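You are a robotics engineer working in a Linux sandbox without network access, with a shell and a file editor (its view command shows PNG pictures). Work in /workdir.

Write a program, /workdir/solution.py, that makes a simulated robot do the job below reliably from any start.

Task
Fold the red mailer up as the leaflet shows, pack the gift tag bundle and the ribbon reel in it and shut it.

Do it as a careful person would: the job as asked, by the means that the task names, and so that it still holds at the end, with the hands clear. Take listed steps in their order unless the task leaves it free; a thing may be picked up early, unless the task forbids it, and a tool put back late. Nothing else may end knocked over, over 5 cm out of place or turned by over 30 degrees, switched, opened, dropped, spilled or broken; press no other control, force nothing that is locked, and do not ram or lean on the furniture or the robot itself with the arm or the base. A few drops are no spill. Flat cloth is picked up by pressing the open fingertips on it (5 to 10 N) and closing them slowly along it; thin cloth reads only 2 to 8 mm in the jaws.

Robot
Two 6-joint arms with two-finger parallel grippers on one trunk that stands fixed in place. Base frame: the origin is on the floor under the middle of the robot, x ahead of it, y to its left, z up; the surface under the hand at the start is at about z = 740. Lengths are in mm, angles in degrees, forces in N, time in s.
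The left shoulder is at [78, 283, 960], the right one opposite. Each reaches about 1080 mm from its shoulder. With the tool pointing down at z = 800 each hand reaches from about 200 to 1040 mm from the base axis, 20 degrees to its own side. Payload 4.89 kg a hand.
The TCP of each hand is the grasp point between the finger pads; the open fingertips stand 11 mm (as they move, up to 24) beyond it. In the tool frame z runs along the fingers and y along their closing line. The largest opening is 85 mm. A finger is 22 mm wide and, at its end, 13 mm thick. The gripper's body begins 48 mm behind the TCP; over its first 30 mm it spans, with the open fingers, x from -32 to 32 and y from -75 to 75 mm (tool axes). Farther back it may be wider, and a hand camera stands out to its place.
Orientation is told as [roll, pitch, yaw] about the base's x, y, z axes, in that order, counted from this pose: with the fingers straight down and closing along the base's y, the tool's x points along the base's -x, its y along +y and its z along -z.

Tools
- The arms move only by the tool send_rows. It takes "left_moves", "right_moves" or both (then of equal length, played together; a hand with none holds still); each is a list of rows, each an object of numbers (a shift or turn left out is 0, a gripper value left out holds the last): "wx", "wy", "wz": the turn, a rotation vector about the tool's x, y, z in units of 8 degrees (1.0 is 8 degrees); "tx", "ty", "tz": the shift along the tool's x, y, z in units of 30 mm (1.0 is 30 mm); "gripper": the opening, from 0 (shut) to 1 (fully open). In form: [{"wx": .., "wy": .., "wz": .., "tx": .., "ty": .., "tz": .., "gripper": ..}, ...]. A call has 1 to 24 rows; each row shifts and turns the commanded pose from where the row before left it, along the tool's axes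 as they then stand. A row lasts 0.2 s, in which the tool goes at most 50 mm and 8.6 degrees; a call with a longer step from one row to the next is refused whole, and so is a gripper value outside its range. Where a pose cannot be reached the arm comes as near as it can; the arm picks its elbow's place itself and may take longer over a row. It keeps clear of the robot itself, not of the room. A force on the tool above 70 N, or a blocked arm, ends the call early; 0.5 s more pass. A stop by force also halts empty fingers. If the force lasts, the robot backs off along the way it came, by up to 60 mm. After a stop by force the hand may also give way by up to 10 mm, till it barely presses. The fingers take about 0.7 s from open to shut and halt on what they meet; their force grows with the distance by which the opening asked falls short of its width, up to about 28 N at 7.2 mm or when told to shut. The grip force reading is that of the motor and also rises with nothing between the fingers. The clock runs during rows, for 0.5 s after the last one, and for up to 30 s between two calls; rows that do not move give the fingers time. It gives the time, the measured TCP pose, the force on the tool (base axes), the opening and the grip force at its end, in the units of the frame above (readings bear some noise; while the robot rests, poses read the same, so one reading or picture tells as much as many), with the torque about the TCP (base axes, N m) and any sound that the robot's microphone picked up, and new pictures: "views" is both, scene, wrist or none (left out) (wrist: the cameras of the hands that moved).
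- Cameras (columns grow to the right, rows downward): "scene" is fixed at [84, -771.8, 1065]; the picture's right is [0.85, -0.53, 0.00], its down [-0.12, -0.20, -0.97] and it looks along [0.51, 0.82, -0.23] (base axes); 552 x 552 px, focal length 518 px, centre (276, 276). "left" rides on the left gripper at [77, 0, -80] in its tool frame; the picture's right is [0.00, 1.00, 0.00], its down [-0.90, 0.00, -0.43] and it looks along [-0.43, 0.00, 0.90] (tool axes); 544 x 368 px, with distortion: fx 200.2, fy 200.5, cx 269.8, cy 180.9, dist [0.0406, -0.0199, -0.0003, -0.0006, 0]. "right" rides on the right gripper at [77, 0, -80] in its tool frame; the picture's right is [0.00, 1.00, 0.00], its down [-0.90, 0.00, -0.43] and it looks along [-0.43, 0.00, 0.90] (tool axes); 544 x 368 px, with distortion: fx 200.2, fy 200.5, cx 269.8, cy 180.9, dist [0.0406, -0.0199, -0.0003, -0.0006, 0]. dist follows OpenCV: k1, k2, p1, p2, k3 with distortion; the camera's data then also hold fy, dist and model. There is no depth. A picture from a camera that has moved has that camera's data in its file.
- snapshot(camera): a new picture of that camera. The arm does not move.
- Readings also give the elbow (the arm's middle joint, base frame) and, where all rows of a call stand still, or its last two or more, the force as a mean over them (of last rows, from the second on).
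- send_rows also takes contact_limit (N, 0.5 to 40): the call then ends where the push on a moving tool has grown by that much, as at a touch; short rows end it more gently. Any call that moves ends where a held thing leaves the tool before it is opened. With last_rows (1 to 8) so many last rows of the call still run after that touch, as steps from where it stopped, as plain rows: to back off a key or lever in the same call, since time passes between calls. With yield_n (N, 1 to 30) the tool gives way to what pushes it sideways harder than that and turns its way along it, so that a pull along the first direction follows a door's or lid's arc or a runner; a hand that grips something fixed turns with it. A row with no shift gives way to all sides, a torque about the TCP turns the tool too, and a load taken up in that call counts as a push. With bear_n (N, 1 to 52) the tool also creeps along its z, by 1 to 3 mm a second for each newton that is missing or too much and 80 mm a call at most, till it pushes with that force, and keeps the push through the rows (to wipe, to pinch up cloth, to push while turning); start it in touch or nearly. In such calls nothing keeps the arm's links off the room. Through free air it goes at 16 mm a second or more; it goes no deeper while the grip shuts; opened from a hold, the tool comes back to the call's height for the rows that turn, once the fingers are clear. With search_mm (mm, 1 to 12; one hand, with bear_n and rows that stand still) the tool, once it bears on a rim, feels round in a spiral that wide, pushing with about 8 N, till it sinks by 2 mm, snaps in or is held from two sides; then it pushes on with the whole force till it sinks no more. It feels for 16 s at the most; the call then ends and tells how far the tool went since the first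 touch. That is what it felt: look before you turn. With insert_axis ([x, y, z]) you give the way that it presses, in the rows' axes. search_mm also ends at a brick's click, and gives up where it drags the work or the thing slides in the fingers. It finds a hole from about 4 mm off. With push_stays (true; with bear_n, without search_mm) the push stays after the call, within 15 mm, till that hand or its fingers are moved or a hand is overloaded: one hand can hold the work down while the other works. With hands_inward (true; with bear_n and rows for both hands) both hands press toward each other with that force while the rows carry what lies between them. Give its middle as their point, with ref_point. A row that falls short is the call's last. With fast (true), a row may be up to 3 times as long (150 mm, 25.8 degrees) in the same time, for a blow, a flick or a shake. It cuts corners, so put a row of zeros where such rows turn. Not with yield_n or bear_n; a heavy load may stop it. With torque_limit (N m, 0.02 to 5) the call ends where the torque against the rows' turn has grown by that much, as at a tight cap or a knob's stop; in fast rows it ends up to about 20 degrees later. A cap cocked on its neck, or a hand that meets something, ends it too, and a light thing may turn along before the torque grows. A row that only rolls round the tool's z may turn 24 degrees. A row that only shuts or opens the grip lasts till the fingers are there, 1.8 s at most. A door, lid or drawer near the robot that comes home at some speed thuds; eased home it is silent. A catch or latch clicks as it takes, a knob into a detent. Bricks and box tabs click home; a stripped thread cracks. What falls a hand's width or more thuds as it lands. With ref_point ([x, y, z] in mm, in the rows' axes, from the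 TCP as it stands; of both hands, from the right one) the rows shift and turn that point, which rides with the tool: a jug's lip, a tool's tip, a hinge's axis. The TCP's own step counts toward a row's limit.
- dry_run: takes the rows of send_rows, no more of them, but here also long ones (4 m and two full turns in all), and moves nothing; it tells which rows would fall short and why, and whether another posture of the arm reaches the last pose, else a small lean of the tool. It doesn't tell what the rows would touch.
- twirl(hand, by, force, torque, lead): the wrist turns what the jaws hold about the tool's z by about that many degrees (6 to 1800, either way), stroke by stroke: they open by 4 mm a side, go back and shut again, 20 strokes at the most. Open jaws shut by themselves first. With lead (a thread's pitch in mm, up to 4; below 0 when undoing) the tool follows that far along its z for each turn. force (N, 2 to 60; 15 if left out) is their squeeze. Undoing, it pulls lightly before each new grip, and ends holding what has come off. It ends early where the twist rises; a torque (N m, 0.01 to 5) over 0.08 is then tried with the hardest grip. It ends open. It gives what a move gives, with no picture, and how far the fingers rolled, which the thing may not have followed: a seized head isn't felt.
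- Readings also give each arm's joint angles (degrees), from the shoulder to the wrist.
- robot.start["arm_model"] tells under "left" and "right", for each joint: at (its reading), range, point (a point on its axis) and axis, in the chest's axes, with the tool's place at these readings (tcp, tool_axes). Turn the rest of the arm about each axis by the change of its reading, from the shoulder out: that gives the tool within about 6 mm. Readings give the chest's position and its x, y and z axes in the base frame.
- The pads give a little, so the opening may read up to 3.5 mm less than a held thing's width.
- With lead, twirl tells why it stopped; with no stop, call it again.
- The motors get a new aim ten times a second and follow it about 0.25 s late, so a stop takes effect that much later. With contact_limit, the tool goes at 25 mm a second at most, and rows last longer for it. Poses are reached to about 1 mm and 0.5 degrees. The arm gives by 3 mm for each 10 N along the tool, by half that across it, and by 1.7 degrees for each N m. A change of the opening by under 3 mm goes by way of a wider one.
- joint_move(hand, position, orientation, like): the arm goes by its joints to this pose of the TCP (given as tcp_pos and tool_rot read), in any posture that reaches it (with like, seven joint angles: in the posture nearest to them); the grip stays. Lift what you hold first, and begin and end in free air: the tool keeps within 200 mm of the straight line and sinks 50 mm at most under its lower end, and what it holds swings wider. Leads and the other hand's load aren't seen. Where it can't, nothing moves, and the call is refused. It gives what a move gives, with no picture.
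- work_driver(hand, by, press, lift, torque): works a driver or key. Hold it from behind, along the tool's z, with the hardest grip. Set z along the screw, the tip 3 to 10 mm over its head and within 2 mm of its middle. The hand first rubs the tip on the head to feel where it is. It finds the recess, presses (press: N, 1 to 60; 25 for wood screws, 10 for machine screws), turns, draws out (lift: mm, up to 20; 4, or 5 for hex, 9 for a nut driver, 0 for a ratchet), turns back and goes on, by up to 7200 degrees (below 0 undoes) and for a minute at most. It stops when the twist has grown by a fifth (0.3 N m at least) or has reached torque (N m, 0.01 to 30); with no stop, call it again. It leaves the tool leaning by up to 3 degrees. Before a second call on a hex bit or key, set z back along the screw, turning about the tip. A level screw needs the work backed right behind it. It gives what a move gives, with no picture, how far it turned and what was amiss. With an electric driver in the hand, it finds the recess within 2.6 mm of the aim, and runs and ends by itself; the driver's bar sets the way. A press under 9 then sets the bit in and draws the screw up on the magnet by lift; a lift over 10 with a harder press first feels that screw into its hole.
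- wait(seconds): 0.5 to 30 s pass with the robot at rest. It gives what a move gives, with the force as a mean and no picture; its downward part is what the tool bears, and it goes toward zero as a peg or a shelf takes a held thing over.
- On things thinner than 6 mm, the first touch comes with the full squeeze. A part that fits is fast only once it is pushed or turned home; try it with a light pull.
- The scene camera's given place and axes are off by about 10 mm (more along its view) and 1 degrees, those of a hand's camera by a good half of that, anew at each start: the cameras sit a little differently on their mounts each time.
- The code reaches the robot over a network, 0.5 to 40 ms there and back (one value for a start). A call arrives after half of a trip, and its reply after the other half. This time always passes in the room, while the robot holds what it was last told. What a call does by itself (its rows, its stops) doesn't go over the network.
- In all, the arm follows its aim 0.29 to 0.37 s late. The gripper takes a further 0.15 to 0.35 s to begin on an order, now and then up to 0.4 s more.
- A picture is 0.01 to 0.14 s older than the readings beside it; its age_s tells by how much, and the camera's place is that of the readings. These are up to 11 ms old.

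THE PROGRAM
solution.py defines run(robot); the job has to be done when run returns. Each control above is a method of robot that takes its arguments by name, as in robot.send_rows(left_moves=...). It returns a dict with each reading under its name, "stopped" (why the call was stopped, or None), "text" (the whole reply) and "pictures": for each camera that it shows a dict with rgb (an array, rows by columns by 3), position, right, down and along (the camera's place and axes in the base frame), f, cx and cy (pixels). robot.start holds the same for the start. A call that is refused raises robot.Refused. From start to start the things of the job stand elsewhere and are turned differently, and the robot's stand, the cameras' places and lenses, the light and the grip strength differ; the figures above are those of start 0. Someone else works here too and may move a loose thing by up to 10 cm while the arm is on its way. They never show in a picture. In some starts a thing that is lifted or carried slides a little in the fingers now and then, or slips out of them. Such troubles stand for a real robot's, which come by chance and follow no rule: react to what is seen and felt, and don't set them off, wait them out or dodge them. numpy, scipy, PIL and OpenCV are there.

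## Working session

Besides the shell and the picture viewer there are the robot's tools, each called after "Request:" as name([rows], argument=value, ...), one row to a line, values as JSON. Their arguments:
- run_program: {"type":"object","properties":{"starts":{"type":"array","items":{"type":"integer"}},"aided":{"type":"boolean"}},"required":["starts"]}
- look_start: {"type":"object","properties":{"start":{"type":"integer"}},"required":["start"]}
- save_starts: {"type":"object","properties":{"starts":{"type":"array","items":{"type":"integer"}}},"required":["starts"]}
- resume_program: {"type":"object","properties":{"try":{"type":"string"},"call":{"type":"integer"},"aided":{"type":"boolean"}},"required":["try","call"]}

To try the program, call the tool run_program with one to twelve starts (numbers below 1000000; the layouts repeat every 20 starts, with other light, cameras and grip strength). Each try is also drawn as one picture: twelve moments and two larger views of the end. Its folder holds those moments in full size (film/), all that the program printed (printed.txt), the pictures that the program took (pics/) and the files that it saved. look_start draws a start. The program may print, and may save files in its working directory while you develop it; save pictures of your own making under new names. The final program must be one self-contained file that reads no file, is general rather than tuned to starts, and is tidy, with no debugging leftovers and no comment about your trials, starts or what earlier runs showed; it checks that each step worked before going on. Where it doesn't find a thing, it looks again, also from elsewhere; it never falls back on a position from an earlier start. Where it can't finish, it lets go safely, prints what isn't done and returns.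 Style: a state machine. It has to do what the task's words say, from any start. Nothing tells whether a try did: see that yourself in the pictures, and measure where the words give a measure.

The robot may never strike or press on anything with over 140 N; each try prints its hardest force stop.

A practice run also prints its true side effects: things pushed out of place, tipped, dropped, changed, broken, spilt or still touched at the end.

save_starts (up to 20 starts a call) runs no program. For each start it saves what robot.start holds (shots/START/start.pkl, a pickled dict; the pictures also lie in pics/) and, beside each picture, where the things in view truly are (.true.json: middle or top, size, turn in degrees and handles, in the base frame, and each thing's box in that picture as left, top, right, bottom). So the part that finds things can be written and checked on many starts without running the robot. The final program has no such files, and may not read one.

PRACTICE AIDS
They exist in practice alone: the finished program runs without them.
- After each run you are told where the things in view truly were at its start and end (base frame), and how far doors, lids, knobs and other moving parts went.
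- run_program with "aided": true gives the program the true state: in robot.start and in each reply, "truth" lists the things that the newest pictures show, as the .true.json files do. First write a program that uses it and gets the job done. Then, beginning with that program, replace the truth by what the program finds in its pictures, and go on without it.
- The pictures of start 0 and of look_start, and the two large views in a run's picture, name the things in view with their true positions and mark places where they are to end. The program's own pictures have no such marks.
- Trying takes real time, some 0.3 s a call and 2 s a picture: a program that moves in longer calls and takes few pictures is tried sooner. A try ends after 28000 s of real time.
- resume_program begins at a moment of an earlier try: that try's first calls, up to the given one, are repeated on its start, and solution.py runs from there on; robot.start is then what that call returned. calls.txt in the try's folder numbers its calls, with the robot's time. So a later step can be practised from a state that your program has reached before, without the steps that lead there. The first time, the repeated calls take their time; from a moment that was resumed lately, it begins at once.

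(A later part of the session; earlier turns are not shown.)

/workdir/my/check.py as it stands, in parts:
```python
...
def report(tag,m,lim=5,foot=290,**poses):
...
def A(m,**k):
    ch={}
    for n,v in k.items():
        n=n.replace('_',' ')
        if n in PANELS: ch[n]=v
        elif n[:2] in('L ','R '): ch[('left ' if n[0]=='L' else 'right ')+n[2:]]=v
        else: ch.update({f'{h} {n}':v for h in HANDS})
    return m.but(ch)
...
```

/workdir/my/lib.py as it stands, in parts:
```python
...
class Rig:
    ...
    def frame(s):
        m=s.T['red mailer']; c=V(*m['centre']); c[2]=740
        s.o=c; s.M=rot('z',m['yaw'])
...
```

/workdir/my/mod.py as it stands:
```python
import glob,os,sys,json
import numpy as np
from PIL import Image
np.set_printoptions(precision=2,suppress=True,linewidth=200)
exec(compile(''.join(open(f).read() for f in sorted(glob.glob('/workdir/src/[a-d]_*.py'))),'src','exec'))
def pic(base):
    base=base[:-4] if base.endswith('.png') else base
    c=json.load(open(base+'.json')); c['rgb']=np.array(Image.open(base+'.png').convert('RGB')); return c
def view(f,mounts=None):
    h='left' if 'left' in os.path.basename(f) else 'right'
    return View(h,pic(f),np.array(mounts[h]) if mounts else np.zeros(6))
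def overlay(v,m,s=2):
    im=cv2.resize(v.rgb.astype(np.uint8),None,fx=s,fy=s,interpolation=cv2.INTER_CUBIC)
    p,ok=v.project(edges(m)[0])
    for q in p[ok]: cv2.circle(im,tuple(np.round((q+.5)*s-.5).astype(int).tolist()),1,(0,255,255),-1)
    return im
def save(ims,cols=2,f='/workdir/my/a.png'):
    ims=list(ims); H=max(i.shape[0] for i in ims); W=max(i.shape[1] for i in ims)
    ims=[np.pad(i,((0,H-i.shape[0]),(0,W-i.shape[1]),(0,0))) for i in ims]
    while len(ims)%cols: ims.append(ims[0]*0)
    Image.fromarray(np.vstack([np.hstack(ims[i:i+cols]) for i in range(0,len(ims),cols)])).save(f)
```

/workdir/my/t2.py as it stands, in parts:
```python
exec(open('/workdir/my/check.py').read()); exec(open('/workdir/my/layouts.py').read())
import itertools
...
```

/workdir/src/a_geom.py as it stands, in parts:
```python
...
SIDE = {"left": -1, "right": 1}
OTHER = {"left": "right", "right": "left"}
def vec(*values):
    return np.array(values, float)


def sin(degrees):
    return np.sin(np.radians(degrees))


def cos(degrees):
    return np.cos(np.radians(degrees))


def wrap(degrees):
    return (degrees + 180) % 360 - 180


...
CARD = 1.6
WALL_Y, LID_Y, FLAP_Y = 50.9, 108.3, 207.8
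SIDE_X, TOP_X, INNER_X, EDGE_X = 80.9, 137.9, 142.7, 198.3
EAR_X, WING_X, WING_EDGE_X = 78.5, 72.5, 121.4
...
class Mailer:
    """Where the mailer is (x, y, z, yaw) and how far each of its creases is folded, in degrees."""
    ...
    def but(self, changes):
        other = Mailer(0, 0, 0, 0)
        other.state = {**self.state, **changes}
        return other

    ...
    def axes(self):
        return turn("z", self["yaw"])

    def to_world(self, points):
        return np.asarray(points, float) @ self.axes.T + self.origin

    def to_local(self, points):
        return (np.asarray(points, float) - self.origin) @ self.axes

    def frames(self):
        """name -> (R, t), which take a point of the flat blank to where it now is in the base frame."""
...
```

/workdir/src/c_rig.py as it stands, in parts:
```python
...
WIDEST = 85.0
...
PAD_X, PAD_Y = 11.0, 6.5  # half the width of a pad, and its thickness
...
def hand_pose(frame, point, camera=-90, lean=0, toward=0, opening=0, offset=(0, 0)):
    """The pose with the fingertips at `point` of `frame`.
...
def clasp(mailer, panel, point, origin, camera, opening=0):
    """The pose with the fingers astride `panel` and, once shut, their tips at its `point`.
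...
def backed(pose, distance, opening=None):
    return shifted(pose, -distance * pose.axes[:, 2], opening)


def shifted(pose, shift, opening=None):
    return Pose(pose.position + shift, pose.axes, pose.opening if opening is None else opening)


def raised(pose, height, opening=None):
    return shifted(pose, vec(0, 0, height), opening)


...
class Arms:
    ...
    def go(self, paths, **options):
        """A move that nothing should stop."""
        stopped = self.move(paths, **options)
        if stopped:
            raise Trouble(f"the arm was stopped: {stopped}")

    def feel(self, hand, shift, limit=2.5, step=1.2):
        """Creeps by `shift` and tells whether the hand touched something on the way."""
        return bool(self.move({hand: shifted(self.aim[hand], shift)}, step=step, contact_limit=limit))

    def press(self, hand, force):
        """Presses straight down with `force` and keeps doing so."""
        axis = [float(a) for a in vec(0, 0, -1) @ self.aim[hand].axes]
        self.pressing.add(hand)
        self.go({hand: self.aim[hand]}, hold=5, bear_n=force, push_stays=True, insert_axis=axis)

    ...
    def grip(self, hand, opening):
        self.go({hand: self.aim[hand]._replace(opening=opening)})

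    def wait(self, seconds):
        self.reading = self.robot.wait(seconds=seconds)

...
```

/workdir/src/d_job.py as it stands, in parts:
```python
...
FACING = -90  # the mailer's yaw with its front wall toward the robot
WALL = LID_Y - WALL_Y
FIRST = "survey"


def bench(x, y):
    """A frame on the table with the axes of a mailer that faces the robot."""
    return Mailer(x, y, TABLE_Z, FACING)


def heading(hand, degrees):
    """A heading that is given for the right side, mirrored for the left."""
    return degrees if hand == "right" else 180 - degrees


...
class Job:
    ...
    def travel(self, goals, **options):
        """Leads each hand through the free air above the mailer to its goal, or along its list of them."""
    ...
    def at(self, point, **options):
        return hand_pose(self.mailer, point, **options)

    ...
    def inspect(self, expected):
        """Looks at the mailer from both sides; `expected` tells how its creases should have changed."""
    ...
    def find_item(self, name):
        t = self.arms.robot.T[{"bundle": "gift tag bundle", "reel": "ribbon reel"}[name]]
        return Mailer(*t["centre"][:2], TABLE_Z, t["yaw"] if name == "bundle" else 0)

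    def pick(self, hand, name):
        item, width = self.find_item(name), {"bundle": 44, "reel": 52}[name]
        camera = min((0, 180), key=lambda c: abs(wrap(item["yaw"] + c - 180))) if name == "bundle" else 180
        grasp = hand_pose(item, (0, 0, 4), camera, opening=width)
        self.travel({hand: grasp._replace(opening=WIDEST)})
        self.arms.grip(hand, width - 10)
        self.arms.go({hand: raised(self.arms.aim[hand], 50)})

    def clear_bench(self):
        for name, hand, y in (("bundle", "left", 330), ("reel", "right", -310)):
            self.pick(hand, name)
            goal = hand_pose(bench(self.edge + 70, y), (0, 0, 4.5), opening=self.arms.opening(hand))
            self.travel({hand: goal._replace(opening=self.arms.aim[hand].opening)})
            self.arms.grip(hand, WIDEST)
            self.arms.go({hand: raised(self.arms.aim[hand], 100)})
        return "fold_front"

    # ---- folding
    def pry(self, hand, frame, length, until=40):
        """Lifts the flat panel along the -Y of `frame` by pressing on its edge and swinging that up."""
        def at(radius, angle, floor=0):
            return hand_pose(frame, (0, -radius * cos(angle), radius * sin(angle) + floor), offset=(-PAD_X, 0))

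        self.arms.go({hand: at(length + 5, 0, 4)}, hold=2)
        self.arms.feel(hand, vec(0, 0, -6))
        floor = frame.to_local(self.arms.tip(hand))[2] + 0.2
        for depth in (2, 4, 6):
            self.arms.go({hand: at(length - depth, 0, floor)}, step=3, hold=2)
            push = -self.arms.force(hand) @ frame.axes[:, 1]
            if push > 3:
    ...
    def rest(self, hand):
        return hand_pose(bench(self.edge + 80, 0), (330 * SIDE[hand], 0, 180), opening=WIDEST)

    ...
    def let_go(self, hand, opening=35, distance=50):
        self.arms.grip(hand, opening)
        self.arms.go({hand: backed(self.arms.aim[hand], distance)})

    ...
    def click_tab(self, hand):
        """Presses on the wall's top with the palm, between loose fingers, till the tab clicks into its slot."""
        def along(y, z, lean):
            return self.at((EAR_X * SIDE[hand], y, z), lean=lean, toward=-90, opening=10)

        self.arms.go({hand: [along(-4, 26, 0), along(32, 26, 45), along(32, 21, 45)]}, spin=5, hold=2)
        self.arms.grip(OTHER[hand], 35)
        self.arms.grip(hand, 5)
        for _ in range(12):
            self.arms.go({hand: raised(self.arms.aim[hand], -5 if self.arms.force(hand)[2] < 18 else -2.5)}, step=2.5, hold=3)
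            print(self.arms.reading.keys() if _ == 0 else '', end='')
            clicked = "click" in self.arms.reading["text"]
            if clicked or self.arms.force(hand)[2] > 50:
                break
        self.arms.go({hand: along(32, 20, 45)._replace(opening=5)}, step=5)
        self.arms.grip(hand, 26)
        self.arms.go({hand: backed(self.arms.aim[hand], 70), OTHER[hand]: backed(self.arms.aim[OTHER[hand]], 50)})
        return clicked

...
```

```bash
cd /workdir && python3 - <<'E'
s=open('src/d_job.py').read()
s=s.replace("""            print(self.arms.reading.keys() if _ == 0 else '', end='')
""","")
s=s.replace("""        self.arms.grip(hand, 5)
""","""        self.arms.go({hand: self.arms.aim[hand]._replace(opening=5)}, hold=6)
""")
a=s.index("    def pick(self"); b=s.index("    # ---- folding")
s=s[:a]+'''    def pick(self, hand, name):
        item, kind = self.find_item(name), ITEMS[name]
        if name == "bundle" and abs(wrap(item["yaw"] - FACING)) > 90:
            item = item.but({"yaw": item["yaw"] + 180})
        self.travel({hand: self.grasp(item, name, WIDEST)})
        self.arms.grip(hand, kind.width - 10)
        self.arms.go({hand: raised(self.arms.aim[hand], 50)})

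    @staticmethod
    def grasp(item, name, opening):
        """The hand on an item that lies in the middle of the frame `item`, with its length along Y."""
        kind = ITEMS[name]
        pose = hand_pose(item, (0, kind.hold, 4 + PAD_X * sin(kind.lean)), lean=kind.lean, toward=-90, opening=kind.width)
        return pose._replace(opening=opening)

    def set_down(self, hand, name, spot):
        goal = self.grasp(spot, name, self.arms.aim[hand].opening)
        self.travel({hand: raised(goal, 5)})
        self.arms.feel(hand, vec(0, 0, -8), limit=3)
        self.arms.grip(hand, ITEMS[name].width + 7)
        self.arms.go({hand: raised(self.arms.aim[hand], 80)})

    def clear_bench(self):
        for name, hand, y in (("bundle", "left", 330), ("reel", "right", -310)):
            self.pick(hand, name)
            self.set_down(hand, name, bench(self.edge + 70, y))
        return "fold_front"

'''+s[b:]
s=s.replace('''t["yaw"] if name == "bundle" else 0)''','''t["yaw"] - 90 if name == "bundle" else FACING)''')
s=s.replace('''FIRST = "survey"
''','''FIRST = "survey"
Item = namedtuple("Item", "width length height hold lean")
ITEMS = {"reel": Item(52, 52, 18, 0, 12), "bundle": Item(44, 80, 16, -18, 0)}
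''')
s+='''
    # ---- packing
    def inside(self, x, y):
        return Mailer(*self.mailer.to_world((x, y, CARD)), self.mailer["yaw"])

    def pack(self):
        self.travel({"left": self.rest("left")})
        self.pick("right", "reel")
        self.set_down("right", "reel", self.inside(10, 20))
        self.arms.grip("right", 0)
        path = [self.at((x, 20, z), lean=12, toward=-90) for x, z in ((-36, 70), (-36, 7), (2.5, 7), (-5, 7), (-5, 90))]
        self.arms.go({"right": path}, step=12)
        self.travel({"right": self.rest("right")})
        self.pick("left", "bundle")
        self.set_down("left", "bundle", self.inside(-17, 7))
        self.inspect({})
        return "fold_wings"

    # ---- shutting
    def on_panel(self, panel, x, y):
        """Where a point of the flat blank now is, in the mailer's frame."""
        R, t = self.mailer.frames()[panel]
        return self.mailer.to_local(R @ vec(x, y, CARD / 2) + t)

    def wing_pose(self, hand, angle):
        """The shut fingers behind a wing that is folded by `angle`."""
        radius, gap = 32, 13.5
        _, y, z = self.on_panel("lid", 0, 170)
        point = (SIDE[hand] * (WING_X + radius * cos(angle) + gap * sin(angle)), y - radius * sin(angle) + gap * cos(angle), z)
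        way = heading(hand, -np.clip(angle, 0, 90))
        return self.at(point, camera=way, lean=25, toward=way)

    def hold_lid(self, hand):
        s = SIDE[hand]
        pose = clasp(self.mailer, "lid", (38 * s, FLAP_Y - 12), 90 - 35 * s, -s, 50)
        self.travel({hand: [backed(pose, 70), pose]})
        self.arms.grip(hand, 0)

    def fold_wings(self):
        for hand in ("right", "left"):
            self.travel({hand: self.rest(hand)})
            self.hold_lid(OTHER[hand])
            start = shifted(self.wing_pose(hand, 0), self.mailer.axes @ vec(0, 15, 0))
            self.travel({hand: [shifted(start, self.mailer.axes @ vec(40 * SIDE[hand], 0, 10)), start]})
            self.arms.go({hand: [self.wing_pose(hand, angle) for angle in range(0, 161, 10)]}, step=10)
            self.arms.wait(6)
            path = [self.wing_pose(hand, angle) for angle in (140, 115, 90, 70)]
            self.arms.go({hand: [*path, backed(path[-1], 60)]}, step=20)
            self.let_go(OTHER[hand], 40, 70)
            self.inspect({f"{hand} wing": 90, "lid": 0, "back": 84})
        return "crease_flap"

    def hold_box(self, hand):
        """Presses on the top of a side wall, clear of the lid's way."""
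        way = heading(hand, 0)
        self.travel({hand: self.at(((SIDE_X + 0.8) * SIDE[hand], 0, 63), camera=way, lean=25, toward=way, opening=55, offset=(-6, 0))})
        self.arms.press(hand, 22)

    def crease_flap(self):
        def pinch(share, opening=0):
            mailer = self.mailer.but({"lid": self.mailer["lid"] - 22 * share, "flap": 92 * share})
            return clasp(mailer, "flap", (0, FLAP_Y + 14), 90, -1, opening)

        self.hold_box("left")
        self.travel({"right": [backed(pinch(0, 50), 50), pinch(0, 50)]})
        self.arms.grip("right", 0)
        self.arms.go({"right": [pinch(share) for share in np.linspace(0, 1, 13)]}, spin=5)
        self.arms.wait(4)
        self.arms.go({"right": [pinch(share) for share in np.linspace(1, 0.55, 6)]}, spin=5)
        self.let_go("right", 30, 50)
        self.mailer = self.mailer.but({"flap": 50, "lid": -4})
        return "tuck_flap"

    def tuck_flap(self):
        def on_flap(lid, flap, back):
            mailer = self.mailer.but({"back": back, "lid": lid, "flap": flap})
            R, t = mailer.frames()["flap"]
            point = mailer.to_local(R @ vec(-10, FLAP_Y + 28, 0) + t)
            return self.at(point, lean=20, toward=-90, opening=30, offset=(-PAD_X, 0))

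        stages = [(-20, 50, 84), (-4, 50, 84), (5, 62, 88), (20, 68, 90), (35, 73, 90), (45, 80, 90), (50, 92, 90),
                  (53, 104, 90), (58, 108, 90), (64, 108, 90), (70, 106, 90), (73, 104, 90)]
        path = [on_flap(*stage) for stage in stages]
        self.travel({"right": raised(path[1], 15)})
        for pose in path[1:]:
            self.arms.go({"right": pose}, step=8, hold=3)
        self.arms.go({"right": shifted(path[-1], self.mailer.axes @ vec(0, -25, 8))}, hold=3)
        self.mailer = self.mailer.but({"back": 88, "lid": 73, "flap": 100})
        return "press_lid"

    def press_lid(self):
        path = [self.at((0, -25, z), opening=60) for z in (110, 62)]
        self.travel({"right": path[0]})
        self.arms.go({"right": path[1]}, step=6, hold=2)
        self.arms.feel("right", vec(0, 0, -8), limit=6)
        self.arms.wait(20)
        self.arms.go({"right": path[0]}, step=6, hold=2)
        self.inspect({"back": 88, "lid": 90, "flap": 90})
        self.arms.wait(20)
        return None
'''
open('src/d_job.py','w').write(s)
E
cat > my/t3.py <<'E'
exec(open('/workdir/my/check.py').read())
j=Job.__new__(Job); m=j.mailer=A(Mailer(511,0,740,-90),front=86,back=84,R_wing=22,front_ear=90,back_ear=89,outer=90,top=90,inner=90)
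report('reel',m,12,right=j.grasp(j.inside(10,20),'reel',59)); report('bun',m,12,left=j.grasp(j.inside(-17,7),'bundle',51))
report('shove',m,12,right=j.at((-36,20,7),lean=12,toward=-90))
s=-1; hold=clasp(m, "lid", (38 * s, FLAP_Y - 12), 90 - 35 * s, -s, 0); print(m.to_local(hold.position+hold.axes[:,0]*80))
for a in (0,40,90,130,160): report(f'w{a}',A(m,R_wing=a),10,right=j.wing_pose('right',a),**({'left':hold} if a in(90,160) else {}))
m=j.mailer=A(m,wing=90)
box=j.at((-81.7, 0, 58.6), camera=180, lean=25, toward=180, opening=55, offset=(-6, 0))
for sh in (0,.5,1):
    mm=m.but({"lid":-22*sh,"flap":92*sh}); report(f'c{sh}',mm,8,right=clasp(mm,"flap",(0,FLAP_Y+14),90,-1,0),left=box)
for lid,flap,back in ((-4,50,84),(20,68,90),(45,80,90),(58,108,90),(73,104,90)):
    mm=m.but({"back":back,"lid":lid,"flap":flap}); R,t=mm.frames()['flap']
    report(f't{lid}',mm,8,right=j.at(mm.to_local(R@vec(-10,FLAP_Y+28,0)+t),lean=20,toward=-90,opening=30,offset=(-PAD_X,0)),left=box)
E
python3 my/t3.py
```

```text
reel: [R link:R_inner=2 link:R_outer=2 link:R_top=2 pad:base=5 lobe:R_inner=6 lobe:R_top=6]
bun: [L lobe:L_inner=3 lobe:L_top=3 lobe:L_front_ear=5 pad:base=5 pad:table=7 link:L_inner=7]
shove: [R pad:base=3 pad:table=5 back:base=9 lobe:L_inner=9 lobe:L_top=9 back:table=11]
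[-117.47   63.33  119.07]
w0: [R back:R_wing=-2 pad:R_wing=4]
w40: [R back:R_wing=-1 pad:R_wing=4 lobe:R_wing=9]
w90: [R back:R_wing=0 pad:R_wing=6 lobe:R_wing=8] [L pad:flap=-1 pad:lid=-1 knuckle:flap=2 lobe:flap=4 back:flap=6 back:lid=6]
w130: [R back:R_wing=1 pad:R_wing=2]
w160: [R pad:R_wing=2 back:R_wing=5] [L pad:flap=-1 pad:lid=-1 knuckle:flap=2 lobe:flap=4 back:flap=6 back:lid=6] ARMS link/lobe=35
c0: [R pad:flap=-1 lobe:flap=4 knuckle:flap=5 back:flap=6] [L pad:L_top=0 pad:L_outer=0 pad:L_back_ear=2 pad:L_inner=2 pad:L_front_ear=3 back:L_top=6]
c0.5: [R pad:flap=-1 lobe:flap=4 knuckle:flap=5 back:flap=6] [L pad:L_top=0 pad:L_outer=0 pad:L_back_ear=2 pad:L_inner=2 pad:L_front_ear=3 back:L_top=6]
c1: [R pad:flap=-1 lobe:flap=4 knuckle:flap=5 back:flap=6] [L pad:L_top=0 pad:L_outer=0 pad:L_back_ear=2 pad:L_inner=2 pad:L_front_ear=3 back:L_top=6] ARMS box/box=34
t-4: [R pad:flap=-4 back:flap=-3] [L pad:L_top=0 pad:L_outer=0 pad:L_back_ear=2 pad:L_inner=2 pad:L_front_ear=3 back:L_top=6] ARMS link/box=38
t20: [R pad:flap=-4 back:flap=-1] [L pad:L_top=0 pad:L_outer=0 pad:L_inner=2 pad:L_front_ear=3 pad:L_back_ear=3 pad:L_wing=4] ARMS link/box=28
t45: [R pad:flap=0 back:flap=6] [L pad:L_top=0 pad:L_outer=0 pad:L_inner=2 pad:L_front_ear=3 pad:L_back_ear=3 pad:L_wing=4] ARMS link/body=27
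t58: [R pad:flap=0 back:flap=6] [L pad:L_top=0 pad:L_outer=0 pad:L_inner=2 pad:L_front_ear=3 pad:L_back_ear=3 pad:L_wing=4] ARMS link/body=14
t73: [R pad:front=-2 pad:flap=0 back:front=3 back:flap=5] [L pad:L_top=0 pad:L_outer=0 pad:L_inner=2 pad:L_front_ear=3 pad:L_back_ear=3 pad:L_wing=4] ARMS link/body=16
```

```bash
cd /workdir && ls && wc -l src/*.py my/dev.py && cat b.py && cat L
```

```text
L
b.py
my
pics
runs
shots
solution.py
src
start0
  115 src/a_geom.py
  196 src/b_vision.py
  162 src/c_rig.py
  470 src/d_job.py
  143 my/dev.py
 1086 total
#!/usr/bin/env python3
"""b.py final | b.py [truth] [stop=S] [from=RUN:STATE[:k]] [begin=S] [extra=file]"""
import sys,glob,pickle,base64
src=''.join(open(f).read() for f in sorted(glob.glob('/workdir/src/[a-z]_*.py')))
a=dict((x.split('=',1)+[True])[:2] for x in sys.argv[1:])
if 'final' not in a:
    saved=''
    if 'from' in a:
        r,st,*k=a['from'].split(':'); d=glob.glob(f'/workdir/runs/{r}*')[0]
        S=[s for s in pickle.load(open(d+'/states.pkl','rb')) if pickle.loads(s)['state']==st.replace('_',' ') or pickle.loads(s)['state']==st][int(k[0]) if k else 0]
        saved=base64.b64encode(S).decode(); print('resume',d.split('/')[-1],'call',pickle.loads(S)['n'])
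    if 'extra' in a: src+='\n'+open(a['extra']).read()
    src+=f"\nTRUTH={'truth' in a}\nSTOP={a.get('stop')!r}\nBEGIN={a.get('begin')!r}\nSAVED={saved!r}\n"+open('/workdir/my/dev.py').read()
compile(src,'s','exec'); open('/workdir/solution.py','w').write(src)
#!/bin/bash
# L [run prefix] [from-state]: print the log
d=$(ls -d runs/${1}* | tail -1); if [ -n "$2" ]; then sed -n "/== $2/,\$p" $d/printed.txt; else cat $d/printed.txt; fi | cut -c1-230
```

```bash
cd /workdir && cat src/a_geom.py src/b_vision.py
```

```text
import re
from collections import namedtuple

import cv2
import numpy as np
from scipy.ndimage import map_coordinates
from scipy.spatial.transform import Rotation

HANDS = ("left", "right")
SIDE = {"left": -1, "right": 1}
OTHER = {"left": "right", "right": "left"}


def vec(*values):
    return np.array(values, float)


def sin(degrees):
    return np.sin(np.radians(degrees))


def cos(degrees):
    return np.cos(np.radians(degrees))


def wrap(degrees):
    return (degrees + 180) % 360 - 180


def turn(axis, degrees):
    axis = np.eye(3)["xyz".index(axis)] if isinstance(axis, str) else vec(*axis)
    return cv2.Rodrigues(axis / np.linalg.norm(axis) * np.radians(degrees))[0]


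# ------------------------------------------------------------------------------------------------ the mailer
# Mailer frame: origin on the table under the middle of the base, X to the right, Y toward the lid, Z up.
CARD = 1.6
WALL_Y, LID_Y, FLAP_Y = 50.9, 108.3, 207.8
SIDE_X, TOP_X, INNER_X, EDGE_X = 80.9, 137.9, 142.7, 198.3
EAR_X, WING_X, WING_EDGE_X = 78.5, 72.5, 121.4


def panel_table():
    """name -> (parent, point on the crease, crease axis, outline in the flat blank)"""
    def symmetric(half):
        return half + [(-x, y) for x, y in reversed(half) if x]

    ear = [(EAR_X, 52.7), (120.8, 52.7), (125.4, 57.7), (125.4, 90.6), (100.5, 105), (EAR_X, 106.6)]
    wing = [(WING_X, 110.5), (81, 112), (89, 115.3), (97, 121), (105, 129), (113.5, 140), (WING_EDGE_X, 152.4),
            (WING_EDGE_X, 185.8), (WING_X, 203.3)]
    front = [(0, -97.5), (7.4, -100.6), (10.5, -108.2), (EAR_X, -108.2), (EAR_X, -WALL_Y)]
    flap = [(68.3, FLAP_Y), (68.3, 237.3), (66.2, 247.3), (57.5, 256.5), (46.8, 259.2)]
    table = {
        "base": (None, None, None, symmetric([(SIDE_X, -WALL_Y), (SIDE_X, WALL_Y)])),
        "front": ("base", (0, -WALL_Y), (-1, 0), symmetric(front)),
        "back": ("base", (0, WALL_Y), (1, 0), symmetric([(EAR_X, WALL_Y), (EAR_X, LID_Y)])),
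        "lid": ("back", (0, LID_Y), (1, 0), symmetric([(WING_X, LID_Y), (WING_X, FLAP_Y)])),
        "flap": ("lid", (0, FLAP_Y), (1, 0), symmetric(flap)),
    }
    for hand, s in SIDE.items():
        for name, parent, outline in (
                ("front ear", "front", [(x, -y) for x, y in ear]),
                ("back ear", "back", ear),
                ("outer", "base", [(SIDE_X, -52.2), (TOP_X, -52.2), (TOP_X, 52.2), (SIDE_X, 52.2)]),
                ("top", f"{hand} outer", [(TOP_X, -48.8), (INNER_X, -48.8), (INNER_X, 48.8), (TOP_X, 48.8)]),
                ("inner", f"{hand} top", [(INNER_X, -48.7), (EDGE_X, -45.8), (EDGE_X, 45.8), (INNER_X, 48.7)]),
                ("wing", "lid", wing)):
            table[f"{hand} {name}"] = (parent, (s * outline[0][0], 0), (0, -s), [(s * x, y) for x, y in outline])
    return table


PANELS = panel_table()


class Mailer:
    """Where the mailer is (x, y, z, yaw) and how far each of its creases is folded, in degrees."""

    def __init__(self, x, y, z, yaw):
        self.state = {"x": x, "y": y, "z": z, "yaw": yaw, **{name: 0.0 for name in PANELS if name != "base"}}

    def __getitem__(self, key):
        return self.state[key]

    def but(self, changes):
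        other = Mailer(0, 0, 0, 0)
        other.state = {**self.state, **changes}
        return other

    @property
    def origin(self):
        return vec(self["x"], self["y"], self["z"])

    @property
    def axes(self):
        return turn("z", self["yaw"])

    def to_world(self, points):
        return np.asarray(points, float) @ self.axes.T + self.origin

    def to_local(self, points):
        return (np.asarray(points, float) - self.origin) @ self.axes

    def frames(self):
        """name -> (R, t), which take a point of the flat blank to where it now is in the base frame."""
        frames = {"base": (self.axes, self.origin)}
        for name, (parent, point, axis, _) in PANELS.items():
            if parent:
                R, t = frames[parent]
                fold, pivot = turn((*axis, 0), self[name]), vec(*point, CARD / 2)
                frames[name] = (R @ fold, t + R @ (pivot - fold @ pivot))
        return frames

    def outlines(self):
        return {name: np.array([(x, y, CARD / 2) for x, y in PANELS[name][3]]) @ R.T + t
                for name, (R, t) in self.frames().items()}


# ------------------------------------------------------------------------------------------------ seeing
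MAX_SLANT = 1.65  # squared tangent of the widest angle at which the lens model is trusted


class View:
    """A hand camera's picture. `mount` (3 shifts in mm, 3 turns in degrees) corrects the camera's given pose."""

    def __init__(self, hand, picture, mount):
        self.hand, self.picture = hand, picture
        self.rgb = np.asarray(picture["rgb"], np.float32)
        self.remount(mount)

    def remount(self, mount):
        u, _, vt = np.linalg.svd(np.array([self.picture[key] for key in ("right", "down", "along")], float).T)
        self.position = vec(*self.picture["position"]) + u @ vt @ mount[:3]
        self.axes = u @ vt @ cv2.Rodrigues(np.radians(mount[3:]))[0]

    def project(self, points):
        """Pixels of base-frame points, and whether each is in the picture."""
        c = self.picture
        local = (np.asarray(points, float) - self.position) @ self.axes
        depth = np.maximum(local[..., 2], 1)
        x, y = local[..., 0] / depth, local[..., 1] / depth
        slant = x * x + y * y
        k1, k2, p1, p2, k3 = c.get("dist", np.zeros(5))
        r2 = np.minimum(slant, 2.2)
        radial = 1 + r2 * (k1 + r2 * (k2 + r2 * k3))
        u = c["f"] * (x * radial + 2 * p1 * x * y + p2 * (r2 + 2 * x * x)) + c["cx"]
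        v = c.get("fy", c["f"]) * (y * radial + p1 * (r2 + 2 * y * y) + 2 * p2 * x * y) + c["cy"]
        rows, columns = self.rgb.shape[:2]
        seen = (slant < MAX_SLANT) & (u > 1) & (u < columns - 2) & (v > 1) & (v < rows - 2)
        return np.stack([u, v], -1), seen

    def colours(self, pixels):
        return np.stack([map_coordinates(self.rgb[..., i], [pixels[..., 1], pixels[..., 0]], order=1, mode="nearest")
                         for i in range(3)], -1)

    def colours_at(self, points):
        pixels, seen = self.project(points)
        return self.colours(pixels), seen


def redness(rgb):
    return (rgb[..., 0] - rgb[..., 1]) / (rgb[..., 0] + rgb[..., 1] + 20)


def is_red(rgb):
    return (redness(rgb) > 0.33) & (rgb[..., 2] < 1.25 * rgb[..., 1] + 12)


def is_mat(rgb):
    r, g, b = np.moveaxis(rgb, -1, 0)
    return (g > 55) & (g > 1.07 * b) & (g > 0.99 * r) & (g < 1.5 * r)


class Ground:
    """A grid over the table plane, on which pictures from several places are laid together."""
    CELL = 3.0
    CORNER = vec(150, -750)

    def __init__(self, z):
        xs, ys = self.CORNER[0] + np.arange(350) * self.CELL, self.CORNER[1] + np.arange(500) * self.CELL
        self.points = np.stack([*np.meshgrid(xs, ys, indexing="ij"), np.full((len(xs), len(ys)), z)], -1)

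    def pixels(self, points):
        """Base-frame points as OpenCV points of the grid."""
        return np.round((np.asarray(points)[..., :2] - self.CORNER) / self.CELL).astype(np.int32)[..., ::-1].copy()


def find_blank(views, z):
    """The flat blank's rough pose: where its shape best covers the red that is seen on the table plane."""
    ground = Ground(z)
    red = other = 0
    for view in views:
        rgb, seen = view.colours_at(ground.points)
        red, other = red + (seen & is_red(rgb)), other + (seen & ~is_red(rgb) & (rgb.max(-1) > 90))
    evidence = ((red - other) / np.maximum(red + other, 1)).astype(np.float32)
    half, best = 100, (0.55, None)
    for yaw in range(-180, 180, 4):
        shape = np.zeros((2 * half + 1,) * 2, np.uint8)
        for outline in Mailer(0, 0, 0, yaw).outlines().values():
            cv2.fillPoly(shape, [np.round(outline[:, 1::-1] / ground.CELL + half).astype(np.int32)], 1)
        border = cv2.dilate(shape, np.ones((11, 11), np.uint8)) - shape
        core = shape - cv2.erode(shape, np.ones((11, 11), np.uint8))
        kernel = (shape / shape.sum() + core / core.sum() - border / border.sum()).astype(np.float32) / 3
        score = cv2.filter2D(evidence, -1, kernel, borderType=cv2.BORDER_CONSTANT)
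        cell = np.unravel_index(score.argmax(), score.shape)
        if score[cell] > best[0]:
            best = (score[cell], Mailer(*ground.points[cell], yaw))
    return best[1]


def edge_table():
    """Points along the panels' outlines in the flat blank: panel name, point and outward normal of each."""
    names, points, normals = [], [], []
    for name, (_, _, _, outline) in PANELS.items():
        corners = np.array([(x, y, CARD / 2) for x, y in outline])
        sense = np.sign(cv2.contourArea(corners[:, :2].astype(np.float32), oriented=True))
        for a, b in zip(corners, np.roll(corners, -1, 0)):
            length = np.linalg.norm(b - a)
            count = int(length / 4)
            for along in (np.arange(count) + 0.5) / max(count, 1):
                point = a + (b - a) * along
                if not (abs(point[0]) > EDGE_X - 1 and abs(point[1]) < 12):
                    names.append(name)
                    points.append(point)
                    normals.append(sense * np.cross(b - a, (0, 0, 1)) / length)
    return np.array(names), np.array(points), np.array(normals)


EDGE_PANELS, EDGE_POINTS, EDGE_NORMALS = edge_table()
EDGES_OF = {name: np.flatnonzero(EDGE_PANELS == name) for name in PANELS}


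def edges(mailer):
    """The outline points in the base frame, with their outward normals and their panels' normals."""
    points, outward, faces = np.empty((3, *EDGE_POINTS.shape))
    for name, (R, t) in mailer.frames().items():
        own = EDGES_OF[name]
        points[own], outward[own], faces[own] = EDGE_POINTS[own] @ R.T + t, EDGE_NORMALS[own] @ R.T, R[:, 2]
    return points, outward, faces


def silhouette(view, mailer):
    mask = np.zeros(view.rgb.shape[:2], np.uint8)
    for outline in mailer.outlines().values():
        dense = np.concatenate([np.linspace(a, b, 6) for a, b in zip(outline, np.roll(outline, -1, 0))])
        cv2.fillPoly(mask, [np.round(np.clip(view.project(dense)[0], -2000, 2000) * 8).astype(np.int32)], 1, shift=3)
    return mask


Match = namedtuple("Match", "index lift pixel normal")


def match_edges(view, mailer, reach):
    """Pairs points of the mailer's silhouette with the red border seen within `reach` pixels of each."""
    points, outward, faces = edges(mailer)
    lift = np.sign(((view.position - points) * faces).sum(1))[:, None] * CARD / 2
    points = points + lift * faces
    pixel, seen = view.project(points)
    tangent = view.project(points + np.cross(faces, outward))[0] - pixel
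    normal = tangent[:, ::-1] * (1, -1) / (np.linalg.norm(tangent, axis=1)[:, None] + 1e-9)
    normal *= np.sign(((view.project(points + outward)[0] - pixel) * normal).sum(1))[:, None]
    mask = silhouette(view, mailer)

    def covered(offset):
        return map_coordinates(mask, (pixel + offset * normal).T[::-1], order=0, mode="nearest") > 0

    index = np.flatnonzero(seen & covered(-3) & ~covered(2) & ~covered(4))
    steps = np.arange(-reach - 3, reach + 3.1, 0.5)
    rgb = view.colours(pixel[index, None] + steps[:, None] * normal[index, None])
    red, each = rgb[..., 0] - rgb[..., 1], np.arange(len(index))
    drop = (red[:, 4:-8] - red[:, 8:-4]) * (is_red(rgb[:, :-12]) & (redness(rgb[:, 12:]) < 0.1))
    at = (drop * (1 - 0.4 * np.abs(steps[6:-6]) / reach)).argmax(1) + 6
    inside, outside = red[each, at - 6], red[each, at + 6]
    share = sum(red[each, at + k] - outside for k in range(-5, 6)) / np.maximum(inside - outside, 1)
    found = pixel[index] + (steps[at] + (share - 5.5) / 2)[:, None] * normal[index]
    good = (drop[each, at - 6] > 15) & (rgb[each, at + 6, 1] > 1.25 * rgb[each, at - 6, 1] + 8)
    return Match(index[good], lift[index[good]], found[good], normal[index[good]])


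def fit_mailer(views, mailer, spread, mounts=None, reaches=(14, 10, 7, 5, 4, 3, 3)):
    """Fits the values named in `spread` (name -> how far it may be off) to the pictures, and `mounts` if given.

    Returns the fitted mailer and the number of edge points that agree with it."""
    keys, hands = list(spread), list(mounts or ())
    start = np.concatenate([[mailer[key] for key in keys], *(mounts[hand] for hand in hands)])
    prior = 1 / np.concatenate([list(spread.values()), [6, 6, 6, 0.7, 0.7, 0.7] * len(hands)])

    def apply(values):
        for hand, mount in zip(hands, values[len(keys):].reshape(-1, 6)):
            mounts[hand] = mount.copy()
        for view in views if hands else ():
            view.remount(mounts[view.hand])
        return mailer.but(dict(zip(keys, values)))

    def errors(values):
        points, _, faces = edges(apply(values))
        return np.concatenate([((view.project(points[m.index] + m.lift * faces[m.index])[0] - m.pixel) * m.normal).sum(1)
                               for view, m in zip(views, matches)])

    values = start.copy()
    for reach in reaches:
        matches = [match_edges(view, apply(values), reach) for view in views]
        error = errors(values)
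        slope = np.stack([(errors(values + 0.01 * unit) - error) / 0.01 for unit in np.eye(len(values))], 1)
        step = np.zeros(len(values))
        for _ in range(8):
            weight = 1 / (1 + ((error + slope @ step) / (reach / 4)) ** 2)
            step = -np.linalg.solve(slope.T @ (slope * weight[:, None]) + np.diag(prior ** 2),
                                    slope.T @ (error * weight) + prior ** 2 * (values - start))
        values = values + step
    agreeing = int((np.abs(errors(values)) < 1.2).sum())
    return apply(values), agreeing
```

```bash
cd /workdir && cat src/c_rig.py
```

```text
# ------------------------------------------------------------------------------------------------ moving
Pose = namedtuple("Pose", "position axes opening")
DOWN = np.diag([-1.0, 1, -1])
WIDEST = 85.0
GIVE = vec(0.15, 0.15, 0.3)  # mm for each newton, along the tool's axes
PAD_X, PAD_Y = 11.0, 6.5  # half the width of a pad, and its thickness


class Trouble(Exception):
    """A step did not work."""


def tip_length(opening):
    """How far the fingertips stand beyond the TCP."""
    return float(np.interp(opening, [0, 20, 42.5, 60, 75, 85], [24.3, 24.3, 22.5, 19.3, 15, 11]))


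def hand_pose(frame, point, camera=-90, lean=0, toward=0, opening=0, offset=(0, 0)):
    """The pose with the fingertips at `point` of `frame`.

    The hand's camera stands out along the heading `camera`; then the hand leans by `lean` to the heading `toward`.
    `offset` (tool x, y) picks a point of the tips' plane other than its middle."""
    axes = frame.axes @ turn((-sin(toward), cos(toward), 0), lean) @ turn("z", camera + 180) @ DOWN
    return Pose(frame.to_world(point) - axes @ vec(*offset, tip_length(opening)), axes, opening)


def clasp(mailer, panel, point, origin, camera, opening=0):
    """The pose with the fingers astride `panel` and, once shut, their tips at its `point`.

    They come from the heading `origin`, and the camera is to the left (1) or right (-1) of that heading.
    Point and heading are those of the flat blank."""
    R, t = mailer.frames()[panel]
    x, z = camera * vec(-sin(origin), cos(origin), 0), -vec(cos(origin), sin(origin), 0)
    axes = R @ np.array([x, np.cross(z, x), z]).T
    return Pose(R @ vec(*point, CARD / 2) + t - axes[:, 2] * tip_length(0), axes, opening)


def backed(pose, distance, opening=None):
    return shifted(pose, -distance * pose.axes[:, 2], opening)


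def shifted(pose, shift, opening=None):
    return Pose(pose.position + shift, pose.axes, pose.opening if opening is None else opening)


def raised(pose, height, opening=None):
    return shifted(pose, vec(0, 0, height), opening)


def tip_of(pose):
    return pose.position + pose.axes[:, 2] * tip_length(pose.opening)


class Arms:
    """Both arms. Turns paths of poses into the rows that the robot takes, and keeps track of what was ordered."""

    def __init__(self, robot):
        self.robot, self.reading = robot, robot.start
        self.aim, self.pressing, self.laden = {}, set(), False
        for hand in HANDS:
            self.aim[hand] = self.pose(hand)._replace(opening=min(WIDEST, max(0.0, self.opening(hand))))

    def opening(self, hand):
        return self.reading[f"{hand}_opening"]

    def force(self, hand):
        return vec(*self.reading.get(f"{hand}_mean force", self.reading[f"{hand}_force"]))

    def pose(self, hand):
        axes = Rotation.from_euler("xyz", self.reading[f"{hand}_tool_rot"], degrees=True).as_matrix() @ DOWN
        return Pose(vec(*self.reading[f"{hand}_tcp_pos"]), axes, self.opening(hand))

    def tip(self, hand):
        return tip_of(self.pose(hand))

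    def sync(self, hand):
        """Takes the order that the hand follows from where it is and how far its load bends it."""
        position, axes, _ = self.pose(hand)
        force = self.force(hand)
        if np.linalg.norm(force) > 3:
            position = position - axes @ (GIVE * (force @ axes))
        self.aim[hand] = Pose(position, axes, self.aim[hand].opening)

    def plan(self, paths, step, spin):
        """The hands' poses row by row, beginning with their present ones."""
        paths = {hand: [path] if isinstance(path, Pose) else list(path) for hand, path in paths.items()}
        poses = {hand: [self.aim[hand]] for hand in paths}
        for i in range(max(map(len, paths.values()))):
            legs = {hand: (poses[hand][-1], path[min(i, len(path) - 1)]) for hand, path in paths.items()}
            turns = {hand: Rotation.from_matrix(a.axes.T @ b.axes).as_rotvec() for hand, (a, b) in legs.items()}
            count = max(max(np.linalg.norm(b.position - a.position) / step,
                            np.degrees(np.linalg.norm(turns[hand])) / spin, 1) for hand, (a, b) in legs.items())
            for share in np.linspace(0, 1, int(np.ceil(count - 1e-6)) + 1)[1:]:
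                for hand, (a, b) in legs.items():
                    poses[hand].append(Pose(a.position + share * (b.position - a.position),
                                            a.axes @ cv2.Rodrigues(share * turns[hand])[0], b.opening))
        return poses

    def move(self, paths, step=45, spin=8, hold=0, **options):
        """Leads each hand of `paths` (hand -> poses) through its poses; returns why it was stopped, if it was."""
        poses = {hand: path + path[-1:] * hold for hand, path in self.plan(paths, step, spin).items()}
        total = len(next(iter(poses.values()))) - 1
        for first in range(0, total, 24):
            parts = {hand: path[first:first + 25] for hand, path in poses.items()}
            rows = {f"{hand}_moves": list(map(self.row, part, part[1:])) for hand, part in parts.items()}
            self.reading = self.robot.send_rows(**rows, **options)
            stopped = self.reading["stopped"]
            row = re.search(r"row (\d+)", stopped or "")
            done = min(first + (int(row[1]) if row else 24), total)
            for hand, path in poses.items():
                self.aim[hand] = path[done]
                if stopped or "bear_n" in options:
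                    self.sync(hand)
            if stopped and "left the tool" in stopped and not self.laden:
                return self.move({hand: path[done:] for hand, path in poses.items()}, step, spin, **options)
            if stopped:
                return stopped
        return None

    @staticmethod
    def row(a, b):
        shift = (b.position - a.position) @ a.axes / 30
        spin = Rotation.from_matrix(a.axes.T @ b.axes).as_rotvec(degrees=True) / 8
        row = {key: round(float(value), 6) for key, value in zip(("tx", "ty", "tz", "wx", "wy", "wz"), (*shift, *spin))}
        if b.opening != a.opening:
            row["gripper"] = float(np.clip(b.opening / WIDEST, 0, 1))
        return row

    def go(self, paths, **options):
        """A move that nothing should stop."""
        stopped = self.move(paths, **options)
        if stopped:
            raise Trouble(f"the arm was stopped: {stopped}")

    def feel(self, hand, shift, limit=2.5, step=1.2):
        """Creeps by `shift` and tells whether the hand touched something on the way."""
        return bool(self.move({hand: shifted(self.aim[hand], shift)}, step=step, contact_limit=limit))

    def press(self, hand, force):
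        """Presses straight down with `force` and keeps doing so."""
        axis = [float(a) for a in vec(0, 0, -1) @ self.aim[hand].axes]
        self.pressing.add(hand)
        self.go({hand: self.aim[hand]}, hold=5, bear_n=force, push_stays=True, insert_axis=axis)

    def ease_off(self, hand):
        """Ends the push of `press`."""
        if hand in self.pressing:
            self.pressing.remove(hand)
            self.sync(hand)
            self.go({hand: raised(self.pose(hand), 12, self.aim[hand].opening)}, step=8, hold=2)
            self.sync(hand)

    def grip(self, hand, opening):
        self.go({hand: self.aim[hand]._replace(opening=opening)})

    def wait(self, seconds):
        self.reading = self.robot.wait(seconds=seconds)

    def picture(self, hand):
        return self.robot.snapshot(camera=hand)["pictures"][hand]
```

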